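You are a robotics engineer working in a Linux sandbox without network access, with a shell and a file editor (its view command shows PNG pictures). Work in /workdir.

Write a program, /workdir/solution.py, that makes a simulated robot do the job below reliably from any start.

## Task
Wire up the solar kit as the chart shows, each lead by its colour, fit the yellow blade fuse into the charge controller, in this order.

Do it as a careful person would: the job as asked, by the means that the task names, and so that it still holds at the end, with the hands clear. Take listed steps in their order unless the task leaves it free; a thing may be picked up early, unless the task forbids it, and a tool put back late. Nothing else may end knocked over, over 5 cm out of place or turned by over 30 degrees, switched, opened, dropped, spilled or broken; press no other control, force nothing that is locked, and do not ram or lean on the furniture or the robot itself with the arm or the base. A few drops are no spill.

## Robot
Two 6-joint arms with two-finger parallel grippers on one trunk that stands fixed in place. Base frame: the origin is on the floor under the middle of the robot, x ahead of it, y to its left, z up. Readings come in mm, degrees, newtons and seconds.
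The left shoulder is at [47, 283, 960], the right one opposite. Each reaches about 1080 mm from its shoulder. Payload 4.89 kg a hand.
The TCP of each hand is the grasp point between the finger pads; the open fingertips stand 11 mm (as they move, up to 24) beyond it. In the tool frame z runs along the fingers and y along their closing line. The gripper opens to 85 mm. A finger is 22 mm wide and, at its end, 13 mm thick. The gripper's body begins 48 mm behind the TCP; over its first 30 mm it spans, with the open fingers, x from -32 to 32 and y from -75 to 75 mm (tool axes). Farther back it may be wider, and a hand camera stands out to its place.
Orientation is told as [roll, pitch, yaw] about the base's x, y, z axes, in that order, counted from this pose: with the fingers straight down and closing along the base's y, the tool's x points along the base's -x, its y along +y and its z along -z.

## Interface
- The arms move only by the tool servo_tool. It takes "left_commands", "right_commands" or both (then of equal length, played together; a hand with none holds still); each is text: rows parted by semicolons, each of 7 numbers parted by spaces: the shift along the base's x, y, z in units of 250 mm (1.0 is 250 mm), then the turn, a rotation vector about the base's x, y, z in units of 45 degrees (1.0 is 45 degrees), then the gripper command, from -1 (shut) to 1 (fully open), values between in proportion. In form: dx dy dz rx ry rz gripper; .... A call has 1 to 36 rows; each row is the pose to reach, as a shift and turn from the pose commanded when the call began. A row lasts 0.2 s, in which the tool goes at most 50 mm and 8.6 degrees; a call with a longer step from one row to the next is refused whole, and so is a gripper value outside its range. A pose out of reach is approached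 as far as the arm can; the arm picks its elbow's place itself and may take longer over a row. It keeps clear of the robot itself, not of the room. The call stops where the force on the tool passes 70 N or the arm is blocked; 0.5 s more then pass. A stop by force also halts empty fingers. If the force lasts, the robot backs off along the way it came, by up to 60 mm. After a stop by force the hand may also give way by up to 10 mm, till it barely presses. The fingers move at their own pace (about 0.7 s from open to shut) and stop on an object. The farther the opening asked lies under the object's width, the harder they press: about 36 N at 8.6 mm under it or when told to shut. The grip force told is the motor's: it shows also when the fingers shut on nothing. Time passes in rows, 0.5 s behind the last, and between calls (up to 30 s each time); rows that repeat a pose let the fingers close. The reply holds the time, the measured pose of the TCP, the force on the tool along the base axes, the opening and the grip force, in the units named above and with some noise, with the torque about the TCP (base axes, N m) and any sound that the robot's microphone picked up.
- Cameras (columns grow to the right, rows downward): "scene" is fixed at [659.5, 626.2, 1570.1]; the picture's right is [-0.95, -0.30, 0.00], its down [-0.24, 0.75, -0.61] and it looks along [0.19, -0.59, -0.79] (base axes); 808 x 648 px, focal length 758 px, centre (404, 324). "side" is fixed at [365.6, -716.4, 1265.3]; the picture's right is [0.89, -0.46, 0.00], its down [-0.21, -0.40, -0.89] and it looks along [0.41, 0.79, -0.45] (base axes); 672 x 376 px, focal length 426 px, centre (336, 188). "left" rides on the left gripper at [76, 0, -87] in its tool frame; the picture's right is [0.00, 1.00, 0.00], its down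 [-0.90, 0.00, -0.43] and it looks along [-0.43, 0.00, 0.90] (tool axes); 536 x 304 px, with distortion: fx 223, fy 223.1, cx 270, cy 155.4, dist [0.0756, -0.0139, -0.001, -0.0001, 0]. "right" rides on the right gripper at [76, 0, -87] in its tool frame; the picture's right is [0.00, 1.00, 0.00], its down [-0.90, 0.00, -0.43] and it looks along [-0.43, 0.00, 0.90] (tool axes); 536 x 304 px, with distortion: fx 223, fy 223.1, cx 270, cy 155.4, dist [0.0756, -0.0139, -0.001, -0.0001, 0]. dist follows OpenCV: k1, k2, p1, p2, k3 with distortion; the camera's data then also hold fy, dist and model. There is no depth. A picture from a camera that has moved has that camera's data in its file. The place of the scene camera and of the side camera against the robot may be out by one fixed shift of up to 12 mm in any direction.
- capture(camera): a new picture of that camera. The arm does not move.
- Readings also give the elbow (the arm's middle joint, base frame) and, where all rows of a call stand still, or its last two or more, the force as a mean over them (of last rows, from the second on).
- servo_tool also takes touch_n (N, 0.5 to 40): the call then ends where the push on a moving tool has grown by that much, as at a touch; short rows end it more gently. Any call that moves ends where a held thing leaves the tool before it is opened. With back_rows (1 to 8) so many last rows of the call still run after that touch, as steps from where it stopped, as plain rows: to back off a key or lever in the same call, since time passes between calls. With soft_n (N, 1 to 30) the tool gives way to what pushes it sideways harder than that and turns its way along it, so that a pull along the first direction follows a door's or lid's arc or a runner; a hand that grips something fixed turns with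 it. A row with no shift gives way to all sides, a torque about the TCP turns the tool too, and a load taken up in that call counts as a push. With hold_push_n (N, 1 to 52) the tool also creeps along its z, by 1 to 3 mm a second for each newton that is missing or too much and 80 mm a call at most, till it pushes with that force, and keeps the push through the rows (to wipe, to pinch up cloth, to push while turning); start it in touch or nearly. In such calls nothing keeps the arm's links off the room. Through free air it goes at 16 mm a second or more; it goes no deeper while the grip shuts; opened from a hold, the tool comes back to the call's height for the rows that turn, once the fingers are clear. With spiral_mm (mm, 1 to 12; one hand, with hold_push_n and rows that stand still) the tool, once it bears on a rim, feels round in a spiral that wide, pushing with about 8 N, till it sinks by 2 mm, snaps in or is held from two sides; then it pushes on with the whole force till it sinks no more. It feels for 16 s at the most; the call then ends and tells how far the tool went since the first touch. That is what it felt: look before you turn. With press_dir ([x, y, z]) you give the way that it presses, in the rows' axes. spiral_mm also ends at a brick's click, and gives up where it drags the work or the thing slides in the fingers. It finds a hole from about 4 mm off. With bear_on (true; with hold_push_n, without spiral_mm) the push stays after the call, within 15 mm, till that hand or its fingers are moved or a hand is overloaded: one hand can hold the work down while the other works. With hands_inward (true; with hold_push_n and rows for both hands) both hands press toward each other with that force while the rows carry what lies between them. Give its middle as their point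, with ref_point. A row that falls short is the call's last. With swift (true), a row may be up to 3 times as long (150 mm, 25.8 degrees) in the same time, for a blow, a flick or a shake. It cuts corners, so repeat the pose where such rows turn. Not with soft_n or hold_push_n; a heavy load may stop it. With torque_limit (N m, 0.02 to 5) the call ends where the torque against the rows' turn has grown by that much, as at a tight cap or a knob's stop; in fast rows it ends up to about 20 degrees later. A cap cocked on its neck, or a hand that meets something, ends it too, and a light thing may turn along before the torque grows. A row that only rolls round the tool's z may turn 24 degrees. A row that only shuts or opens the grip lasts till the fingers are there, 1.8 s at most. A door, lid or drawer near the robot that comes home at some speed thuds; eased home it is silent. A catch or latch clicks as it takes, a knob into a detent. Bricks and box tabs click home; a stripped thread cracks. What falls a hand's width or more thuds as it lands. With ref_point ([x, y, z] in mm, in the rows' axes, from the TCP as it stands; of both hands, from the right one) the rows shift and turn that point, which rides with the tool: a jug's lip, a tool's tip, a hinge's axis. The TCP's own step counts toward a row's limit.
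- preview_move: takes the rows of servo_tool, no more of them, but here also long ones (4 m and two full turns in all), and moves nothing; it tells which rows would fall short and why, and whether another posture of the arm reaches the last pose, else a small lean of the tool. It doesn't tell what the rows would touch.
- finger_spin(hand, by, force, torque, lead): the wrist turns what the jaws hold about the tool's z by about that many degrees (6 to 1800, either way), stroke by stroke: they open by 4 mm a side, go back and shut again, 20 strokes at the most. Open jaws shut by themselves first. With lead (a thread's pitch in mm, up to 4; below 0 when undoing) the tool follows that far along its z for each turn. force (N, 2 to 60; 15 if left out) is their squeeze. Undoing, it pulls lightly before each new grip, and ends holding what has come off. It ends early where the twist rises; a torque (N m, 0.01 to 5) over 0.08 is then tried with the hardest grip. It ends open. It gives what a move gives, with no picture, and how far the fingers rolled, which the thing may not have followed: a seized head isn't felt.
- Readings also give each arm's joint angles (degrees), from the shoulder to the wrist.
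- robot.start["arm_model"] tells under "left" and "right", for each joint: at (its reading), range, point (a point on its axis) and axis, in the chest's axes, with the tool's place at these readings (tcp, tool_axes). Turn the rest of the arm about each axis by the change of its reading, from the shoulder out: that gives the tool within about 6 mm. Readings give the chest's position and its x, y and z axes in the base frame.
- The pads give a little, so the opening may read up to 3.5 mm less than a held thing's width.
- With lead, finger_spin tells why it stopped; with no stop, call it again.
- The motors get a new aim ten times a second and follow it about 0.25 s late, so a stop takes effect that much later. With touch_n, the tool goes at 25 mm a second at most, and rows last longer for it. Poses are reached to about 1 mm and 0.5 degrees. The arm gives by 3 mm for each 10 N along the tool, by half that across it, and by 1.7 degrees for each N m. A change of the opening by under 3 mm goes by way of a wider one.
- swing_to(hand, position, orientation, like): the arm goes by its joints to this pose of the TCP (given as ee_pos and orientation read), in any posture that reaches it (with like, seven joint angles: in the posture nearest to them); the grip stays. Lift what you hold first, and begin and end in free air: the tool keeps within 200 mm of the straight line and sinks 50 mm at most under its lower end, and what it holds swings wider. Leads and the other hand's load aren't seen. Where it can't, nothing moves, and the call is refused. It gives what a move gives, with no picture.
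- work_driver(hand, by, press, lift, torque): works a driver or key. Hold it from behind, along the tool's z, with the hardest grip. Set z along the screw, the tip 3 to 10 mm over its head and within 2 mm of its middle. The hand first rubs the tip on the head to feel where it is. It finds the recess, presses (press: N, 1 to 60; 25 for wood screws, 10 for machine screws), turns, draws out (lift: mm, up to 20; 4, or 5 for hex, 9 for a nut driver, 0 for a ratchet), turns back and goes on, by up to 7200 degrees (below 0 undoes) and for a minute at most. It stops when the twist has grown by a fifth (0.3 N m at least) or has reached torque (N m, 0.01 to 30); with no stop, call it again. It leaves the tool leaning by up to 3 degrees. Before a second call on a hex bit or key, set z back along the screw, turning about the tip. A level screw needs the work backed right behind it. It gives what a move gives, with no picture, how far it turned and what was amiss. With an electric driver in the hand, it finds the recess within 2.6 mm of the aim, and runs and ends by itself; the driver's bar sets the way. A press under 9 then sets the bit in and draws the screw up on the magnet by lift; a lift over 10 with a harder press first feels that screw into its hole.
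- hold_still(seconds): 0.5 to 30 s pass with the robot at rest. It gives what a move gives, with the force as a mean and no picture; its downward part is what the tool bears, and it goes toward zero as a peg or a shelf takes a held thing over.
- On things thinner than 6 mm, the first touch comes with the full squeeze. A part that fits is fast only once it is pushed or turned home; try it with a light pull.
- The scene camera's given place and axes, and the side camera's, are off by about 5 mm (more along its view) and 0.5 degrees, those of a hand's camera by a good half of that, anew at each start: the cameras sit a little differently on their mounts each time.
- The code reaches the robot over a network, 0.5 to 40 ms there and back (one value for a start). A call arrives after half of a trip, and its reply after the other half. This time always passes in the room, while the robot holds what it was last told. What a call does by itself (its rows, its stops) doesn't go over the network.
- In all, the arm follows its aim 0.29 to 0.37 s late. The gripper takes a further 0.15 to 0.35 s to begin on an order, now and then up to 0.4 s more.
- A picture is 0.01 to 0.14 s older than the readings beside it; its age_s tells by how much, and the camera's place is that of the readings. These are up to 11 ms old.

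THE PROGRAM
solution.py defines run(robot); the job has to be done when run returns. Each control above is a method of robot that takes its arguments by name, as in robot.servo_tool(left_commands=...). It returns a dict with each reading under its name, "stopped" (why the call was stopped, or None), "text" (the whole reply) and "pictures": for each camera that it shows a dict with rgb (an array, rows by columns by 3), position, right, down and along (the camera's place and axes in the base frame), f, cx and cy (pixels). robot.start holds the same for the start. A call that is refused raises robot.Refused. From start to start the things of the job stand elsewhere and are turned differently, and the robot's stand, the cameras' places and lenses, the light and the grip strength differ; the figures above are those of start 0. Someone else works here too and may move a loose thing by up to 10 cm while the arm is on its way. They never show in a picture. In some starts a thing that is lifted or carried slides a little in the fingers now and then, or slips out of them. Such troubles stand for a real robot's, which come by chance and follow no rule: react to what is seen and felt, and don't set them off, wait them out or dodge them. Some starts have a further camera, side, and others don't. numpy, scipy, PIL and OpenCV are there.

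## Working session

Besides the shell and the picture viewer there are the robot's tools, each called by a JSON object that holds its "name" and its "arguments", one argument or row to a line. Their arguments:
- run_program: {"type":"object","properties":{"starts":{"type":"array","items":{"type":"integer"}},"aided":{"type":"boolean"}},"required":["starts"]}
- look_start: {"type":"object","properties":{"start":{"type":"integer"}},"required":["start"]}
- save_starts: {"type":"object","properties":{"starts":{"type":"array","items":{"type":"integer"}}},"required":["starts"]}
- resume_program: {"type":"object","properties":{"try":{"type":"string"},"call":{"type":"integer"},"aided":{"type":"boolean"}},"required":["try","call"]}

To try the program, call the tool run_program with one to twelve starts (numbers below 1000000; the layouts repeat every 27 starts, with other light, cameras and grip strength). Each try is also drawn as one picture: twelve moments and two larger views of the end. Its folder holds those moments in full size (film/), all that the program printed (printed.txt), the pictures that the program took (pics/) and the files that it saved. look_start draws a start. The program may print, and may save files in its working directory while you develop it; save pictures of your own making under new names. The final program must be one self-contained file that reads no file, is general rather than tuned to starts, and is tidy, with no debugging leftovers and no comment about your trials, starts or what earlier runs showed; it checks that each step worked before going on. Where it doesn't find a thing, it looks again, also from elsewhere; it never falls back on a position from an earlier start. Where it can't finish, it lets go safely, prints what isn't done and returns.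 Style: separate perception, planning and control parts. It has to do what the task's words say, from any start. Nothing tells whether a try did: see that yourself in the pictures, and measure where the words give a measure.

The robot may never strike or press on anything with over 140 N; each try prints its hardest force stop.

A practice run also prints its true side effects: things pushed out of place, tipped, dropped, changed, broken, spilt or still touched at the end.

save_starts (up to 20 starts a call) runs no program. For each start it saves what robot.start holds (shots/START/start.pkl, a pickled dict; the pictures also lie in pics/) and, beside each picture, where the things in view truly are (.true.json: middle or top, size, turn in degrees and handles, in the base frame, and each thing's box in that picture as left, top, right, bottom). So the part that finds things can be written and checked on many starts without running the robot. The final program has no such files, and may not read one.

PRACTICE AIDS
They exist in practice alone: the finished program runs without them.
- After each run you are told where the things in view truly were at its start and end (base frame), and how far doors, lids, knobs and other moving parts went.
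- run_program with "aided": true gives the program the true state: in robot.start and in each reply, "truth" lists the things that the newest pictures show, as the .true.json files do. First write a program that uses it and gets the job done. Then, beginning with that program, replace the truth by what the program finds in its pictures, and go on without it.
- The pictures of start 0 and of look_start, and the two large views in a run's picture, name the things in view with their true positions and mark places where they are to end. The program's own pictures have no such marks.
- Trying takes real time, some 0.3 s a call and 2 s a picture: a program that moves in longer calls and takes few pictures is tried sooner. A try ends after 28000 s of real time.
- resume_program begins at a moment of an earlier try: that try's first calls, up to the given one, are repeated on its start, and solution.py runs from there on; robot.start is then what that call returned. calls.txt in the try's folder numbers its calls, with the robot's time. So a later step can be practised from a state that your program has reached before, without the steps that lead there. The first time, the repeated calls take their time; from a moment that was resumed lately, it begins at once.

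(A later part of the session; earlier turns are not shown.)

```bash
cd /workdir; ls; wc -l src/*
```

```text
exp
pics
runs
shots
solution.py
src
start0
tmp
tools
    19 src/00_head.py
   101 src/10_geometry.py
   136 src/20_kit.py
   182 src/30_view.py
   201 src/32_find_kit.py
   208 src/34_find_things.py
   141 src/36_close_up.py
   176 src/40_space.py
   132 src/42_grasps.py
   274 src/44_plans.py
    43 src/46_sequence.py
   146 src/50_arms.py
   186 src/52_skills.py
   384 src/60_job.py
  2329 total
```

View /workdir/tmp/a.png

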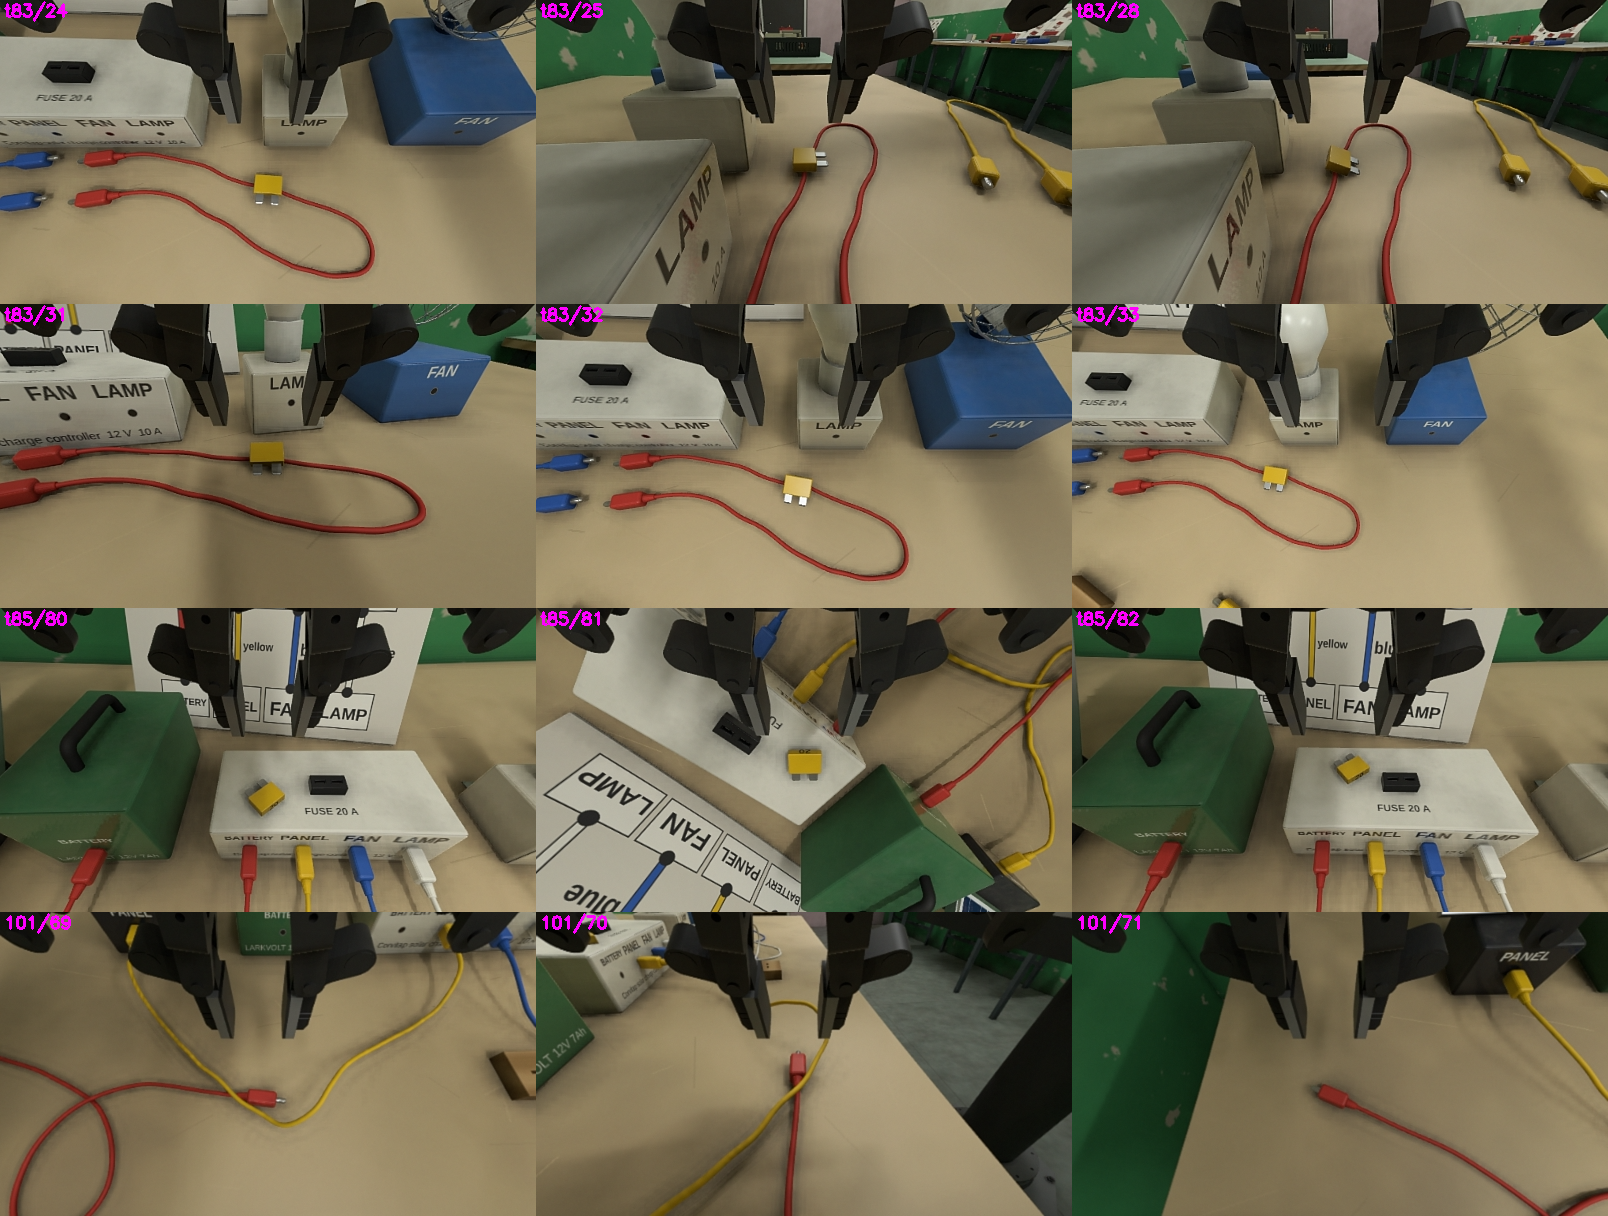

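```bash
cd /workdir; cat src/00_head.py src/10_geometry.py src/20_kit.py src/30_view.py
```

```text
"""Wire the solar kit as its chart shows, then fit the blade fuse.

Units are mm, degrees, newtons and seconds. Positions are in the robot's base frame.
The file has five parts: geometry, perception, planning, control and the job itself.
"""
import functools
import heapq
import itertools
import math
from collections import Counter
from dataclasses import dataclass, field, replace
from typing import NamedTuple

import cv2
import numpy as np
from scipy import ndimage
from scipy.optimize import least_squares, minimize
from scipy.spatial.transform import Rotation


# ======================================================================================
# Geometry
# ======================================================================================

HANDS = ("left", "right")
UP = np.array([0.0, 0.0, 1.0])
FINGERS_DOWN = np.diag([-1.0, 1.0, -1.0])


class Setback(Exception):
    """A step did not work out; the caller may look again and retry."""


class Moved(Setback):
    """A thing is no longer where it was seen."""


class Missing(Setback):
    """A thing cannot be found or reached, so that an immediate retry is of no use."""


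def vec(*values):
    return np.array(values, float)


def unit(v):
    return v / np.maximum(np.linalg.norm(v, axis=-1, keepdims=True), 1e-9)


def wrap(angle):
    return (angle + 180.0) % 360.0 - 180.0


def heading_vector(heading):
    return vec(math.cos(math.radians(heading)), math.sin(math.radians(heading)), 0.0)


def heading_of(v):
    return math.degrees(math.atan2(v[1], v[0]))


def turn(axis, angle):
    return Rotation.from_euler(axis, angle, degrees=True).as_matrix()


def from_rotvec(rotvec):
    return Rotation.from_rotvec(rotvec, degrees=True).as_matrix()


def to_rotvec(matrix):
    return Rotation.from_matrix(matrix).as_rotvec(degrees=True)


def tool_axes(heading, tilt=0.0, roll=0.0):
    """Fingers lean toward the heading by tilt and to its left by roll; the camera rides behind."""
    return turn("z", heading) @ turn("x", roll) @ turn("y", -tilt) @ FINGERS_DOWN


@dataclass
class Pose:
    """A frame: its origin, and its axes as the columns of a matrix."""
    p: np.ndarray
    R: np.ndarray

    def __matmul__(self, other):
        return Pose(self.p + self.R @ other.p, self.R @ other.R)

    def inverse(self):
        return Pose(-self.R.T @ self.p, self.R.T)

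    def to_world(self, points):
        return np.asarray(points, float) @ self.R.T + self.p

    def to_local(self, points):
        return (np.asarray(points, float) - self.p) @ self.R

    def shifted(self, offset):
        return Pose(self.p + offset, self.R)

    def turned(self, rotvec, pivot):
        R = from_rotvec(rotvec)
        return Pose(pivot + R @ (self.p - pivot), R @ self.R)

    @property
    def heading(self):
        return heading_of(self.R[:, 0])


def level_pose(point, heading):
    return Pose(np.asarray(point, float), turn("z", heading))


def box_corners(low, high):
    return np.array(list(itertools.product(*zip(low, high))), float)


def fingertip_reach(opening):
    """How far the fingertips stand beyond the TCP; the four-bar fingers advance as they shut."""
    return math.sqrt(57.5 ** 2 - (opening / 2 - 5.7) ** 2) - 33.2


# --- What is known of the kit and of the hands: sizes, never places -------------------

PORTS = ("battery", "panel", "fan", "lamp")      # as labelled on chart and controller, left to right
PORT_OFFSETS = (75.0, 25.0, -25.0, -75.0)        # of the controller's sockets, from its middle
COLOURS = ("red", "yellow", "blue", "white")
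BENCH_HEIGHT = 740.0                             # only aims the first looks; it is then measured
SOCKET_HEIGHT = 35.5
CASE_HEIGHT = 65.7
LEAD_LENGTH = 540.0
HANGING_LENGTH = 620.0                           # from one plug's middle to the other's tip
STIFF_END = 45.0                                 # a seated plug's lead leaves the socket straight for so far

# Boxes (low corner, high corner). The origin is on the table under the middle of the device's
# front; x runs into the device. The first box of each is its case.
DEVICE_BOXES = {
    "controller": [((0, -110, 0), (122, 110, CASE_HEIGHT)), ((37.5, -16.5, 0), (53, 16.5, 77.6))],
    "battery": [((0, -55, 0), (162, 55, 128)), ((25, -8, 0), (135, 8, 162))],
    "panel": [((0, -45, 0), (100, 45, CASE_HEIGHT)), ((18, -82, 62), (70, 82, 135)),
              ((60, -82, 100), (130, 82, 195)), ((120, -82, 160), (205, 82, 265))],
    "fan": [((0, -50, 0), (135, 50, CASE_HEIGHT)), ((42, -88, 70), (130, 88, 250))],
    "lamp": [((0, -40, 0), (80, 40, CASE_HEIGHT)), ((22, -20, 0), (62, 20, 130)),
             ((11, -18, 132), (73, 18, 178)), ((24, -31, 132), (60, 31, 178)), ((20, -22, 124), (64, 22, 187))],
}
BACKDROP_BOX = ((165, -700, 0), (450, 700, 280))  # the chart stands somewhere in here
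HOLDER_TOP = vec(45.3, 0.0, 77.6)

PLUG_WIDTH = 14.0       # a plug's origin is the middle of its body; x points to its tip
PLUG_NOSE = 14.5
PLUG_TIP = 24.0
FUSE_WIDTH = 29.0       # the fuse's origin is the middle of its body; x points along its blades
FUSE_LENGTH = 19.0
FUSE_THICKNESS = 9.0
BLADE_LENGTH = 11.0
REST_SIZE = (44.0, 52.0, 16.0)

CAMERA_IN_TOOL = vec(76.0, 0.0, -87.0)
CLEAR_SIGHT = unit(vec(-0.28, 0.0, 0.96))        # tool axes: from the camera past the fingertips


def rounded_box(size, radius):
    """Points whose hull is a box with chamfered edges."""
    half = np.array(size) / 2
    return np.vstack([box_corners(-(half - inset), half - inset) for inset in radius * (1 - np.eye(3))])


def rod(start, end, radius):
    """Points whose hull is a round rod along x."""
    angles = np.radians(np.arange(0, 360, 45))
    return np.array([(x, radius * math.cos(a), radius * math.sin(a)) for x in (start, end) for a in angles])


BARREL = rod(14.0, PLUG_TIP, 3.0)
BLADES = [box_corners((FUSE_LENGTH / 2 + 1, y - 3.5, -0.4), (FUSE_LENGTH / 2 + BLADE_LENGTH - 1, y + 3.5, 0.4))
          for y in (-7.7, 7.7)]
# The coloured parts of each kind of thing, its body first. A "lead" is a finger's width of cable.
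SHAPES = {
    "plug": [rounded_box((28.0, PLUG_WIDTH, PLUG_WIDTH), 1.3), rod(-24.0, -14.0, 3.7), rod(-32.0, -24.0, 2.2)],
    "fuse": [rounded_box((FUSE_LENGTH, FUSE_WIDTH, FUSE_THICKNESS), 0.2)],
    "rest": [rounded_box(REST_SIZE, 1.0)],
    "lead": [rod(-11.0, 11.0, 2.0)],
}
METAL_PARTS = {"plug": [BARREL], "fuse": BLADES, "rest": [], "lead": []}
HALF_HEIGHT = {kind: hulls[0][:, 2].max() for kind, hulls in SHAPES.items()}


def finger_boxes(opening):
    """Boxes in the tool frame that hold the fingers and their links."""
    inner, tip = opening / 2, fingertip_reach(opening)
    one_side = [((-11, inner, tip - 40), (11, inner + 13, tip)),
                ((-20, inner - 1, tip - 75), (20, inner + 22, tip - 36)),
                ((-14, inner + 15, tip - 80), (14, inner + 42, tip - 38)),
                ((-14, 30, -95), (14, 70, tip - 62))]
    mirrored = [((lo[0], -hi[1], lo[2]), (hi[0], -lo[1], hi[2])) for lo, hi in one_side]
    return np.array(one_side + mirrored, float)


@dataclass
class Kit:
    """Where the fixed parts stand. frame is the controller's; the devices stand in line with it."""
    frame: Pose
    sockets: dict = field(default_factory=dict)   # (device, port) -> middle of the socket's mouth
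    seated: dict = field(default_factory=dict)    # (device, port) -> colour of the plug in it
    table_front: float = -300.0                   # x of the table's near edge in frame

    @property
    def table(self):
        return self.frame.p[2]

    def on_table(self, points, margin):
        """Whether the points lie that far inside the part of the table that the leads can get to."""
        local = self.frame.to_local(points)
        width = max(abs(self.frame.to_local(mouth)[1]) for mouth in self.sockets.values()) + LEAD_LENGTH / 2
        return (local[..., 0] > self.table_front + margin) & (np.abs(local[..., 1]) < width - margin)

    def device_boxes(self):
        """The devices' boxes in frame."""
        boxes = list(DEVICE_BOXES["controller"]) + [BACKDROP_BOX]
        for (device, _), mouth in self.sockets.items():
            if device != "controller":
                foot = self.frame.to_local(mouth) * vec(1, 1, 0)
                boxes += [np.add(box, foot) for box in DEVICE_BOXES[device]]
        return np.array(boxes, float)

    def plug_boxes(self):
        """The seated plugs' boxes in frame, each with the stiff first stretch of its lead."""
        boxes = []
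        for socket in self.seated:
            mouth = self.frame.to_local(self.sockets[socket])
            boxes += [(mouth + (-30, -8, -8), mouth + (0, 8, 8)), (mouth + (-48, -4, -5), mouth + (0, 4, 4))]
        return np.array(boxes, float).reshape(-1, 2, 3)

    def span(self, port):
        """How far to the left of its socket on the controller the device's socket is."""
        return (self.sockets[port, port] - self.sockets["controller", port]) @ self.frame.R[:, 1]

    def is_wide(self, port):
        """Whether the port's sockets are so far apart that a hand has room inside the V of its lead."""
        return abs(self.span(port)) > LEAD_LENGTH / 2

    def clearance(self, port, points):
        """How far the points will lie from the V that the port's stiff lead makes once it is wired."""
        local = (points - (self.sockets[port, port] + self.sockets["controller", port]) / 2) @ self.frame.R
        arm, half = LEAD_LENGTH / 2 - STIFF_END, abs(self.span(port)) / 2
        depth = math.sqrt(max(arm ** 2 - half ** 2, 0.0))
        outside = (depth * np.abs(local[..., 1]) - half * (local[..., 0] + STIFF_END + depth)) / arm
        return np.abs(outside) if self.is_wide(port) else outside

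    def fuse_seat(self, heading):
        """The pose of the fuse when it is home in its holder; it fits either way round."""
        return self.frame @ Pose(HOLDER_TOP + FUSE_LENGTH / 2 * UP, turn("z", heading) @ turn("y", 90))

    def seat(self, socket):
        """The pose of a plug that is home in the socket."""
        return Pose(self.sockets[socket] - PLUG_NOSE * self.frame.R[:, 0], self.frame.R)


# ======================================================================================
# Perception
# ======================================================================================

def ramp(x, low, high):
    return np.clip((x - low) / (high - low), 0.0, 1.0)


def disc(diameter):
    return cv2.getStructuringElement(cv2.MORPH_ELLIPSE, (int(diameter) | 1,) * 2)


def first_hit(origin, rays, boxes):
    """Distance along each ray to the nearest of the boxes; infinite where it misses them all."""
    inverse = (1.0 / np.where(np.abs(rays) < 1e-6, 1e-6, rays)).astype(np.float32)
    nearest = np.full(rays.shape[:-1], np.inf, np.float32)
    for low, high in (boxes - origin).astype(np.float32):
        a, b = low * inverse, high * inverse
        near, far = np.minimum(a, b), np.maximum(a, b)
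        enter = np.maximum(np.maximum(near[..., 0], near[..., 1]), near[..., 2])
        leave = np.minimum(np.minimum(far[..., 0], far[..., 1]), far[..., 2])
        nearest = np.where((enter <= leave) & (leave > 0), np.minimum(nearest, enter), nearest)
    return nearest


def on_level(eye, point, height):
    """Where the line of sight through the point meets a level plane."""
    return eye + (point - eye) * (height - eye[2]) / (point[2] - eye[2])


def grown(boxes, margin):
    return boxes + np.array([[-margin], [margin]])


class Camera:
    """A hand camera: its lens, how it really sits on its mount, and how the table looks to it."""

    def __init__(self, picture):
        self.focal = vec(picture["f"], picture.get("fy", picture["f"]))
        self.centre = vec(picture["cx"], picture["cy"])
        self.dist = np.array(picture.get("dist", np.zeros(5)), float)
        self.mount = Pose(np.zeros(3), np.eye(3))
        self.table_tint = None
        height, width = picture["rgb"].shape[:2]
        pixels = np.dstack(np.meshgrid(np.arange(width), np.arange(height))).reshape(-1, 1, 2)
        flat = cv2.undistortPoints((pixels - self.centre) / self.focal, np.eye(3), self.dist)
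        self.rays = unit(np.dstack([flat.reshape(height, width, 2), np.ones((height, width))]))

    def project(self, points):
        """Pixels of points given in the camera's frame; far outside the picture if out of sight."""
        depth = np.maximum(points[..., 2], 1e-3)
        x, y = points[..., 0] / depth, points[..., 1] / depth
        r2 = x * x + y * y
        k1, k2, p1, p2, k3 = self.dist
        gain = 1 + r2 * (k1 + r2 * (k2 + r2 * k3))
        bent = np.stack([x * gain + 2 * p1 * x * y + p2 * (r2 + 2 * x * x),
                         y * gain + p1 * (r2 + 2 * y * y) + 2 * p2 * x * y], -1)
        return np.where(r2[..., None] < 2.5, bent * self.focal + self.centre, -1e4)


class View:
    """One picture with its colour layers. Tints are log colour ratios, less those of the table."""

    def __init__(self, camera, picture, tool, opening):
        self.camera, self.tool = camera, tool
        axes = np.column_stack([picture["right"], picture["down"], picture["along"]])
        self.told = Pose(np.array(picture["position"], float), Rotation.from_matrix(axes).as_matrix())
        self.rays = camera.rays @ self.pose.R.T
        self.fingers = np.isfinite(first_hit(tool.to_local(self.pose.p), self.rays @ tool.R,
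                                             grown(finger_boxes(opening), 1.0)))
        logs = np.log(picture["rgb"].astype(np.float32) + 6.0)
        self.bright = logs[..., 1]
        tint = cv2.GaussianBlur(np.dstack([logs[..., 0] - self.bright, logs[..., 2] - self.bright]), (0, 0), 0.7)
        if camera.table_tint is None:
            camera.table_tint = self._commonest_warm_tint(tint)
        tint -= camera.table_tint
        self.warm, self.cool = tint[..., 0], tint[..., 1]
        self.bare = (np.abs(self.warm) < 0.04) & (np.abs(self.cool) < 0.08) & ~self.fingers & (self.bright > 3.9)
        self.light = self.bright - self._table_brightness()
        self.layers = self._colour_layers()
        self._depths = {}

    @property
    def pose(self):
        return self.told @ self.camera.mount

    def _commonest_warm_tint(self, tint):
        """The table is the largest bright, warm-coloured surface in sight."""
        values = tint[~self.fingers & (self.bright > 4.2) & (tint[..., 0] - tint[..., 1] > 0.25)]
        middle = np.median(values, axis=0)
        for radius in (0.15, 0.08, 0.05):
            middle = np.median(values[np.linalg.norm(values - middle, axis=1) < radius], axis=0)
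        return middle

    def _table_brightness(self):
        """How bright the bare table is around each pixel, shadows included."""
        weight = self.bare.astype(np.float32)
        overall = float(np.median(self.bright[self.bare])) if self.bare.any() else 4.9
        total = cv2.blur(self.bright * weight, (41, 41)) + 0.01 * overall
        return total / (cv2.blur(weight, (41, 41)) + 0.01)

    def _colour_layers(self):
        """For each colour, how far each pixel belongs to it (0 to 1)."""
        warm, cool, light = self.warm, self.cool, self.light
        red = ramp(warm + 0.5 * np.minimum(cool, 0), 0.22, 0.5)
        blue = ramp(np.minimum(cool, 0.6 * cool - 0.7 * warm), 0.27, 0.47)
        yellow = ramp(-cool + 0.4 * np.minimum(light, 0), 0.25, 0.5) * ramp(warm, -0.25, -0.12) * (1 - red)
        vivid = cv2.dilate(np.maximum(red, blue), disc(5))
        grey = ramp(0.9 * cool - 0.45 * warm, 0.06, 0.15) * (1 - vivid)
        wood = ramp(0.55 * warm - 0.85 * cool, 0.05, 0.11) * ramp(warm, 0.02, 0.05)
        wood *= 1 - cv2.dilate(np.maximum(red, yellow), disc(5))
        return {"red": red, "blue": blue, "yellow": yellow, "grey": grey, "wood": wood,
                "white": grey * ramp(light, -0.45, -0.15),
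                "green": ramp(-warm - np.maximum(cool, 0), 0.15, 0.35),
                "black": ramp(-light, 0.55, 0.85) * (np.abs(warm) < 0.25)}

    def other_leads(self, colour):
        """How far each pixel belongs to a lead of another colour, blurred fringes included."""
        others = cv2.dilate(np.max([self.layers[other] for other in COLOURS if other != colour], axis=0), disc(3))
        return others * (1 - self.layers[colour])

    def project(self, points):
        return self.camera.project(self.pose.to_local(points))

    def sample(self, image, points, outside=0.0):
        pixels = self.project(points).astype(np.float32)
        return cv2.remap(np.asarray(image, np.float32), pixels[..., 0], pixels[..., 1], cv2.INTER_LINEAR,
                         borderMode=cv2.BORDER_CONSTANT, borderValue=outside)

    def ray(self, pixel):
        return self.rays[int(round(pixel[1])), int(round(pixel[0]))]

    def depth_to(self, frame, boxes):
        """For each pixel, the distance to the nearest of the boxes, which are given in frame."""
        key = (frame.p.tobytes(), boxes.tobytes())
        if key not in self._depths:
            self._depths[key] = first_hit(frame.to_local(self.pose.p), self.rays @ frame.R, boxes)
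        return self._depths[key]


class Sheet:
    """A rectangular grid of points on a plane, onto which a view can be laid."""

    def __init__(self, centre, across, down, size, pitch):
        self.centre, self.across, self.down, self.pitch = np.asarray(centre, float), across, down, pitch
        self.normal = np.cross(across, down)
        self.shape = (int(size[1] / pitch) | 1, int(size[0] / pitch) | 1)
        self.middle = (vec(*self.shape[::-1]) - 1) / 2
        self.points = self.at(np.dstack(np.meshgrid(np.arange(self.shape[1]), np.arange(self.shape[0]))))

    @classmethod
    def facing(cls, eye, centre, size, pitch):
        along = unit(centre - eye)
        across = unit(np.cross(along, vec(0.31, 0.95, 0.05) if abs(along[2]) > 0.6 else UP))
        return cls(centre, across, np.cross(along, across), (size, size), pitch)

    def at(self, cells):
        offsets = (np.asarray(cells, float) - self.middle) * self.pitch
        return self.centre + offsets[..., :1] * self.across + offsets[..., 1:] * self.down

    def cells(self, points):
        offsets = points - self.centre
        return np.stack([offsets @ self.across, offsets @ self.down], -1) / self.pitch + self.middle

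    def read(self, layer, points):
        """The values of a layer on this sheet at the cells nearest to the points."""
        cells = np.clip(np.round(self.cells(points)).astype(int), 0, np.array(self.shape[::-1]) - 1)
        return layer[cells[..., 1], cells[..., 0]]

    def cells_seen(self, eye, points):
        """The cells in line with the points, as seen from the eye."""
        normal, rays = self.normal, points - eye
        return self.cells(eye + rays * ((self.centre - eye) @ normal / (rays @ normal))[:, None])

    def outline(self, eye, hulls, fine=3):
        """The share of each cell that convex bodies cover, as seen from the eye."""
        canvas = np.zeros((self.shape[0] * fine, self.shape[1] * fine), np.uint8)
        for hull in hulls:
            corners = np.round(((self.cells_seen(eye, hull) + 0.5) * fine - 0.5) * 16).astype(np.int32)
            cv2.fillConvexPoly(canvas, cv2.convexHull(corners), 255, cv2.LINE_8, 4)
        return cv2.resize(canvas, self.shape[::-1], interpolation=cv2.INTER_AREA).astype(np.float32) / 255
```

```bash
cd /workdir; cat src/34_find_things.py src/36_close_up.py
```

```text
# --- The loose things -----------------------------------------------------------------

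@dataclass
class Thing:
    """A loose thing as seen. match is the overlap of its modelled outline with its colour (0 to 1)."""
    kind: str
    colour: str
    pose: Pose
    match: float = 1.0
    trust: float = 1.0      # grows as the view is nearer, steeper and less obstructed
    view: View = None

    @property
    def name(self):
        return "fuse rest" if self.kind == "rest" else f"{self.colour} {self.kind}"

    @property
    def hulls(self):
        return [self.pose.to_world(hull) for hull in SHAPES[self.kind]]

    @property
    def size(self):
        return np.ptp(SHAPES[self.kind][0], axis=0)

    @property
    def extent(self):
        """Points of the thing's outline in its own frame, with what sticks out of it."""
        return np.vstack([box_corners(-self.size / 2, self.size / 2), *METAL_PARTS[self.kind]])

    @property
    def underside(self):
        return self.pose.p[2] - HALF_HEIGHT[self.kind]

    @property
    def merit(self):
        return (self.match - 0.6) * min(self.trust, 1.0)

    def distance(self, point):
        return float(np.linalg.norm((self.pose.p - point)[:2]))


def hidden_pixels(view, kit, colour, distance):
    """Pixels that tell nothing of a thing of this colour that lies at this distance."""
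    hidden = view.fingers | (view.depth_to(kit.frame, grown(kit.plug_boxes(), 2.0)) < distance)
    devices = view.depth_to(kit.frame, grown(kit.device_boxes(), 2.0))
    if colour in ("red", "yellow"):
        return hidden | (devices < distance - 12)
    return hidden | np.isfinite(devices)


def descend(cost, start, steps):
    """A local minimum of cost near start; steps are the sizes of the first moves."""
    simplex = np.vstack([start, start + np.diag(steps)])
    result = minimize(cost, start, method="Nelder-Mead",
                      options={"initial_simplex": simplex, "xatol": 0.15, "fatol": 0.5, "maxfev": 50 * len(start)})
    return result.x, result.fun


class Patch:
    """The surroundings of a point in one view, to which outlines of things of one colour are fitted."""

    def __init__(self, view, kit, colour, centre):
        self.view, self.colour, self.eye = view, colour, view.pose.p
        distance = float(np.linalg.norm(centre - self.eye))
        self.sheet = Sheet.facing(self.eye, centre, 120, max(0.8, distance / 240))
        self.own = self.sample(view.layers[colour])
        self.known = 1 - view.sample(hidden_pixels(view, kit, colour, distance), self.sheet.points, 1.0)
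        self.weight = self.known * (1 - 0.9 * self.sample(view.other_leads(colour)))
        self.no_metal = cv2.blur(np.maximum(self.sample(view.bare), self.own * self.known * (colour != "white")), (3, 3))
        self.leave_out([])

    def sample(self, image):
        return self.view.sample(image, self.sheet.points)

    def outline(self, hulls):
        return self.sheet.outline(self.eye, hulls)

    def leave_out(self, neighbours):
        """From now on, the colour that these things explain counts for nothing."""
        self.taken = self.outline([hull for thing in neighbours for hull in thing.hulls])
        self.costs = self.weight * (1 - 2 * self.own) * (1 - self.taken) + 0.1 * self.taken

    def misfit(self, thing):
        """Falls as the outline covers more of the colour and less of anything else; in mm squared."""
        misfit = float((self.costs * self.outline(thing.hulls)).sum()) * self.sheet.pitch ** 2
        if thing.kind == "plug":
            barrel = self.sheet.cells_seen(self.eye, thing.pose.to_world([(x, 0, 1) for x in (18, 20, 22)]))
            misfit += 70 * ndimage.map_coordinates(self.no_metal, barrel.T[::-1], order=1).mean()
        return misfit

    def settle(self, thing):
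        """(the thing moved and turned on its surface to where it fits best, its misfit)"""
        def placed(values):
            return replace(thing, pose=level_pose((*values[:2], thing.pose.p[2]), values[2]))

        values, misfit = descend(lambda v: self.misfit(placed(v)), vec(*thing.pose.p[:2], thing.pose.heading),
                                 vec(2, 2, 8))
        return placed(values), misfit

    def search(self, kind, surface, near=None):
        """(the thing of this kind that fits best around the patch's middle or near a point, its misfit)"""
        height = surface + HALF_HEIGHT[kind]
        middle = on_level(self.eye, self.sheet.centre, height)
        around, reach = (middle, 28) if near is None else (near, 10)
        far = np.linalg.norm(self.sheet.points - self.sheet.at(self.sheet.cells_seen(self.eye, around[None])), axis=2) > reach
        starts = []
        for heading in range(0, 360 if kind == "plug" else 180, 15):
            thing = Thing(kind, self.colour, level_pose(middle, heading), view=self.view)
            scores = cv2.filter2D(self.costs, -1, self.outline(thing.hulls), borderType=cv2.BORDER_CONSTANT)
            cell = np.unravel_index(np.where(far, np.inf, scores).argmin(), scores.shape)
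            starts.append(replace(thing, pose=level_pose(on_level(self.eye, self.sheet.points[cell], height), heading)))
        starts.sort(key=self.misfit)
        rival = next(other for other in starts if abs(wrap(other.pose.heading - starts[0].pose.heading)) > 40)
        return min(self.settle(starts[0]), self.settle(rival), key=lambda fit: fit[1])

    def judged(self, thing):
        """The thing with its match and its trust."""
        outline = self.outline(thing.hulls)
        bulky = cv2.morphologyEx(self.own, cv2.MORPH_OPEN, disc(7 / self.sheet.pitch))
        ring = cv2.dilate(outline, disc(9 / self.sheet.pitch)) * (1 - outline) * self.weight * (1 - self.taken)
        seen = (outline * self.weight).sum()
        match = (outline * self.weight * self.own).sum() / max(seen + (ring * bulky).sum(), 1e-6)
        sight = thing.pose.p - self.eye
        trust = (seen / max(outline.sum(), 1e-6)) ** 2 * -unit(sight)[2] * 300 / np.linalg.norm(sight)
        return replace(thing, match=float(match), trust=float(trust))

    def blade_evidence(self, fuse):
        """How clearly two stripes stand out from their surroundings on the side of the fuse that its x points to."""
        view = self.view
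        strip = Sheet(fuse.pose.to_world((16, 0, 0)), fuse.pose.R[:, 1], fuse.pose.R[:, 0], (32, 8), 0.5)
        hidden = np.maximum(strip.outline(self.eye, fuse.hulls), view.sample(view.fingers, strip.points, 1.0))
        hidden = np.maximum(hidden, view.sample(view.other_leads("white"), strip.points))
        weight = 1 - cv2.dilate(hidden, disc(3))
        image = np.dstack([view.sample(channel, strip.points) for channel in (view.bright, view.warm, view.cool)])
        profile = (image * weight[..., None]).sum(axis=0) / (weight.sum(axis=0)[:, None] + 1e-3)
        steps = np.abs(profile[4:] - profile[:-4]).sum(axis=1) * np.minimum(weight[:, 4:], weight[:, :-4]).mean(axis=0)
        return min(half.mean() for half in np.array_split(np.minimum(steps, 0.2), 2))

    def explain(self, kinds, surface):
        """Fit things of these kinds in turn, each to the colour left over; returns (things, their total misfit)."""
        things, total = [], 0.0
        for kind in kinds:
            self.leave_out(things)
            thing, misfit = self.search(kind, surface)
            if misfit > -0.35 * thing.size[0] * thing.size[1]:
                break
            things.append(thing)
            total += misfit
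        for index, thing in enumerate(things):
            self.leave_out(things[:index] + things[index + 1:])
            if len(things) > 1:
                thing = min(self.settle(thing), self.search(thing.kind, surface, thing.pose.p), key=lambda fit: fit[1])[0]
            if thing.kind == "fuse":
                flipped = replace(thing, pose=level_pose(thing.pose.p, thing.pose.heading + 180))
                thing = max(thing, flipped, key=self.blade_evidence)
            things[index] = self.judged(thing)
        return things, total


def find_things(view, kit, colour, centre, size, fuse_too=False):
    """The things of this colour on the table, within a rectangle along and across the kit's x."""
    sheet = Sheet(vec(*centre[:2], kit.table + 7.0), kit.frame.R[:, 0], kit.frame.R[:, 1], size, 1.25)
    sight = sheet.points - view.pose.p
    distance = np.linalg.norm(sight, axis=2)
    devices = view.depth_to(kit.frame, grown(kit.device_boxes(), 2.0))
    searched = (distance < 560) & (-sight[..., 2] > 0.42 * distance)
    searched &= view.sample(np.minimum(devices, 1e4), sheet.points) > distance - 12
    searched &= cv2.blur(view.sample(view.bare, sheet.points), (49, 49)) > 0.08
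    searched &= kit.on_table(sheet.points, -4.0)
    known = ~hidden_pixels(view, kit, colour, 0.0) & np.isinf(view.depth_to(kit.frame, grown(kit.plug_boxes(), 3.0)))
    mask = ((view.sample(view.layers[colour] * known, sheet.points) > 0.5) & searched).astype(np.uint8)
    covered = view.sample(view.other_leads(colour), sheet.points) > 0.3
    mask |= cv2.morphologyEx(mask, cv2.MORPH_CLOSE, disc(11)) & (covered | (colour == "wood"))
    readings = [("rest",)] if colour == "wood" else [("plug", "plug"), ("fuse", "plug")][:1 + fuse_too]
    bulk = cv2.GaussianBlur(cv2.distanceTransform(mask, cv2.DIST_L2, 5) * sheet.pitch, (0, 0), 3.0)
    things = []
    for _ in range(6):
        cell = np.unravel_index(bulk.argmax(), bulk.shape)
        if bulk[cell] < (9.0 if colour == "wood" else 2.5):
            break
        patch = Patch(view, kit, colour, sheet.points[cell])
        found = min((patch.explain(kinds, kit.table) for kinds in readings), key=lambda reading: reading[1])[0]
        things += [thing for thing in found if thing.match > 0.7]
        for point in [sheet.points[cell]] + [thing.pose.p for thing in found if thing.distance(sheet.points[cell]) < 24]:
            cv2.circle(bulk, np.round(sheet.cells(point)).astype(int), 45 if colour == "wood" else 13, 0, -1)
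    return distinct(things)


def find_on_controller(view, kit):
    """The fuse, in a list, if it lies on the controller's top."""
    sheet = Sheet(kit.frame.to_world((60, 0, CASE_HEIGHT + 7)), kit.frame.R[:, 0], kit.frame.R[:, 1], (120, 220), 1.25)
    bulk = cv2.blur(view.sample(view.layers["yellow"] * ~view.fingers, sheet.points), (13, 13))
    cell = np.unravel_index(bulk.argmax(), bulk.shape)
    if bulk[cell] < 0.6:
        return []
    found = Patch(view, kit, "yellow", sheet.points[cell]).explain(("fuse",), kit.table + CASE_HEIGHT)[0]
    return [fuse for fuse in found if fuse.match > 0.66]


def distinct(things):
    """Of sightings of one and the same thing, keep the best."""
    kept = []
    for thing in sorted(things, key=lambda thing: -thing.merit):
        if all(other.colour != thing.colour or other.distance(thing.pose.p) > 12 for other in kept):
            kept.append(thing)
    return kept


# --- Close looks at one thing ---------------------------------------------------------

def refit(thing, view, kit, neighbours):
    """The thing as a second view shows it. The two views together tell if it lies on top of something."""
    patches = [Patch(each, kit, thing.colour, thing.pose.p) for each in (thing.view, view)]
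    for patch in patches:
        patch.leave_out([other for other in neighbours if other.colour == thing.colour])

    def placed(values):
        return replace(thing, pose=level_pose(thing.pose.p + values[:3], thing.pose.heading + values[3]))

    def cost(values):
        return sum(patch.misfit(placed(values)) for patch in patches) + 6.0 * abs(values[2])

    lifted = np.r_[on_level(thing.view.pose.p, thing.pose.p, thing.pose.p[2] + 18) - thing.pose.p, 0]
    values, _ = min((descend(cost, start, vec(2, 2, 3, 6)) for start in (np.zeros(4), lifted)), key=lambda fit: fit[1])
    fresh = placed(values) if values[2] > 11 else thing
    seen = patches[1].judged(fresh)
    return replace(fresh, match=seen.match, trust=seen.trust)


def socket_filled(view, kit, socket, colour):
    """Whether the view shows a plug of this colour in the socket; None if it does not tell."""
    plug = Thing("plug", colour, kit.seat(socket))
    patch = Patch(view, replace(kit, seated={}), colour, plug.pose.p)
    body = patch.outline([plug.pose.to_world(rod(-22.0, 12.0, 4.0))])
    seen = body * (1 - view.sample(np.maximum(view.fingers, view.other_leads(colour)), patch.sheet.points, 1.0))
    share = (seen * patch.own).sum() / max(seen.sum(), 1e-6)
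    if colour == "white" and find_hole(view, kit.frame, kit.sockets[socket], (2, 2)) is not None:
        return False    # the white cases look like a white plug, but the open socket does not
    return None if seen.sum() < 0.35 * body.sum() or 0.2 < share < 0.6 else share >= 0.6


# --- Maps of the table ----------------------------------------------------------------

def lead_masks(view, kit, sheet):
    """For each colour, where on the sheet a lead of it is in plain sight."""
    colours = (*COLOURS, "wood")
    open_view = ~view.fingers & np.isinf(view.depth_to(kit.frame, grown(kit.device_boxes(), 1.5)))
    layers = view.sample(np.dstack([view.layers[colour] * open_view for colour in colours]), sheet.points)
    masks = ((layers > 0.45) & kit.on_table(sheet.points, 2.0)[..., None]).astype(np.uint8)
    return {colour: cv2.morphologyEx(masks[..., index], cv2.MORPH_OPEN, np.ones((2, 2), np.uint8))
            for index, colour in enumerate(colours)}


def strand_ends(mask):
    """(cell, outward direction) where a strand of the mask breaks off; its cells are 1 mm apart."""
    pieces, _ = ndimage.label(mask)
    lengths = [0] + [max(side.stop - side.start for side in box) for box in ndimage.find_objects(pieces)]
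    strands = (np.array(lengths)[pieces] > 18).astype(np.float32)
    mass, *moments = (cv2.filter2D(strands, -1, (weight * disc(21)).astype(np.float32))
                      for weight in (1, *np.mgrid[-10:11, -10:11]))
    inward = np.stack(moments, -1) / (mass[..., None] + 1e-6)
    ends, _ = ndimage.label((np.linalg.norm(inward, axis=2) > 3.2) & (strands > 0) & (mass > 22) & (mass < 85))
    return [(np.mean(cells, axis=1), -unit(inward[cells].mean(axis=0)))
            for cells in ndimage.value_indices(ends, ignore_value=0).values()]


def crossings(masks, colours):
    """For each pair (upper colour, lower colour), how often the lower lead disappears beneath the upper one."""
    found = Counter()
    for lower in colours:
        for cell, outward in strand_ends(masks[lower]):
            beyond = cell[:, None] + np.outer(outward, np.arange(1, 10))
            found.update((upper, lower) for upper in colours
                         if upper != lower and ndimage.map_coordinates(masks[upper], beyond, order=0).any())
    return found


class TableMap:
    """Where the leads and the fuse rest lie, and which loose lead lies on which, from several overviews."""

    def __init__(self, views, kit, loose):
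        frame, self.loose = kit.frame, loose
        self.sheet = Sheet(frame.to_world((-160, 0, 4)), frame.R[:, 0], frame.R[:, 1], (340, 1400), 1.0)
        seen = np.any([view.sample(~view.fingers, self.sheet.points) > 0.5 for view in views], axis=0)
        self._rooms, self._crossings = dict.fromkeys((*COLOURS, "wood"), np.where(seen, 99.0, 25.0)), Counter()
        for view in views:
            masks = lead_masks(view, kit, self.sheet)
            self._crossings |= crossings(masks, loose)
            for colour, mask in masks.items():
                self._rooms[colour] = np.minimum(self._rooms[colour], cv2.distanceTransform(1 - mask, cv2.DIST_L2, 5))
        trace("crossings", dict(self._crossings))  #DEV

    def room(self, colours, points):
        """The distance from each point to the nearest thing of these colours."""
        return self.sheet.read(np.min([self._rooms[colour] for colour in colours], axis=0), points)

    def lies_on(self, upper, lower):
        return self._crossings[upper, lower] > max(self._crossings[lower, upper], 1)


class Clutter:
    """A map of what lies around a thing: flat where a lead lies, raised where something stands higher."""

    def __init__(self, thing, kit, neighbours):
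        self.thing, view = thing, thing.view
        centre = vec(*thing.pose.p[:2], thing.underside + 4.0)
        self.sheet = sheet = Sheet(centre, kit.frame.R[:, 0], kit.frame.R[:, 1], (440, 640), 1.0)
        masks = lead_masks(view, kit, sheet)
        self.stretches = self._follow_lead(masks) if thing.kind == "plug" else []

        def outline(hulls):
            return (sheet.outline(view.pose.p, hulls, 1) > 0.5).astype(np.uint8)

        body = outline(thing.hulls[:1])
        own = outline(thing.hulls + [thing.pose.to_world(hull) for hull in METAL_PARTS[thing.kind]]
                      + [stretch.hulls[0] for stretch in self.stretches])
        others = np.max([mask for colour, mask in masks.items() if colour != thing.colour], axis=0)
        others *= 1 - cv2.dilate(outline([thing.pose.to_world(hull) for hull in METAL_PARTS[thing.kind]]), disc(5))
        flat = np.maximum(others, masks[thing.colour] * (1 - cv2.dilate(own, disc(5))))
        self.flat = cv2.morphologyEx(flat, cv2.MORPH_OPEN, np.ones((2, 2), np.uint8))
        covering = self.flat * cv2.erode(body, disc(7))
        self.raised = np.max([cv2.morphologyEx(self.flat, cv2.MORPH_OPEN, disc(11)),
                              outline([other.hulls[0] for other in neighbours]),
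                              self.flat * cv2.dilate(covering, disc(41)) * (covering.sum() > 6)], axis=0)
        unknown = view.sample(~view.fingers, sheet.points) < 0.5
        self.room = np.minimum(cv2.distanceTransform(1 - self.flat, cv2.DIST_L2, 5), np.where(unknown, 22, 60))

    def _follow_lead(self, masks):
        """Stretches of the plug's own lead, 8 mm apart, from its tail as far as the lead can be told."""
        plug = self.thing
        ridge = cv2.GaussianBlur(masks[plug.colour].astype(np.float32), (0, 0), 1.5)
        covered = np.max([masks[colour] for colour in COLOURS if colour != plug.colour], axis=0)
        evidence = np.maximum(ridge, 0.35 * cv2.dilate(covered, disc(3)))
        point, heading, stretches = plug.pose.to_world((-24, 0, 0)), plug.pose.heading, []
        point = on_level(plug.view.pose.p, point, self.sheet.centre[2])
        for _ in range(16):
            def support(bend):
                line = point - np.outer(np.arange(3, 17, 2), heading_vector(heading + bend))
                return self.sheet.read(evidence, line).mean() - 0.002 * abs(bend)

            bend = max(range(-40, 41, 4), key=support)
            if support(bend) < 0.3:
                break
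            heading += bend
            point = point - 8 * heading_vector(heading)
            stretches.append(Thing("lead", plug.colour, level_pose(vec(*point[:2], plug.underside + 2.0), heading)))
        return stretches
```

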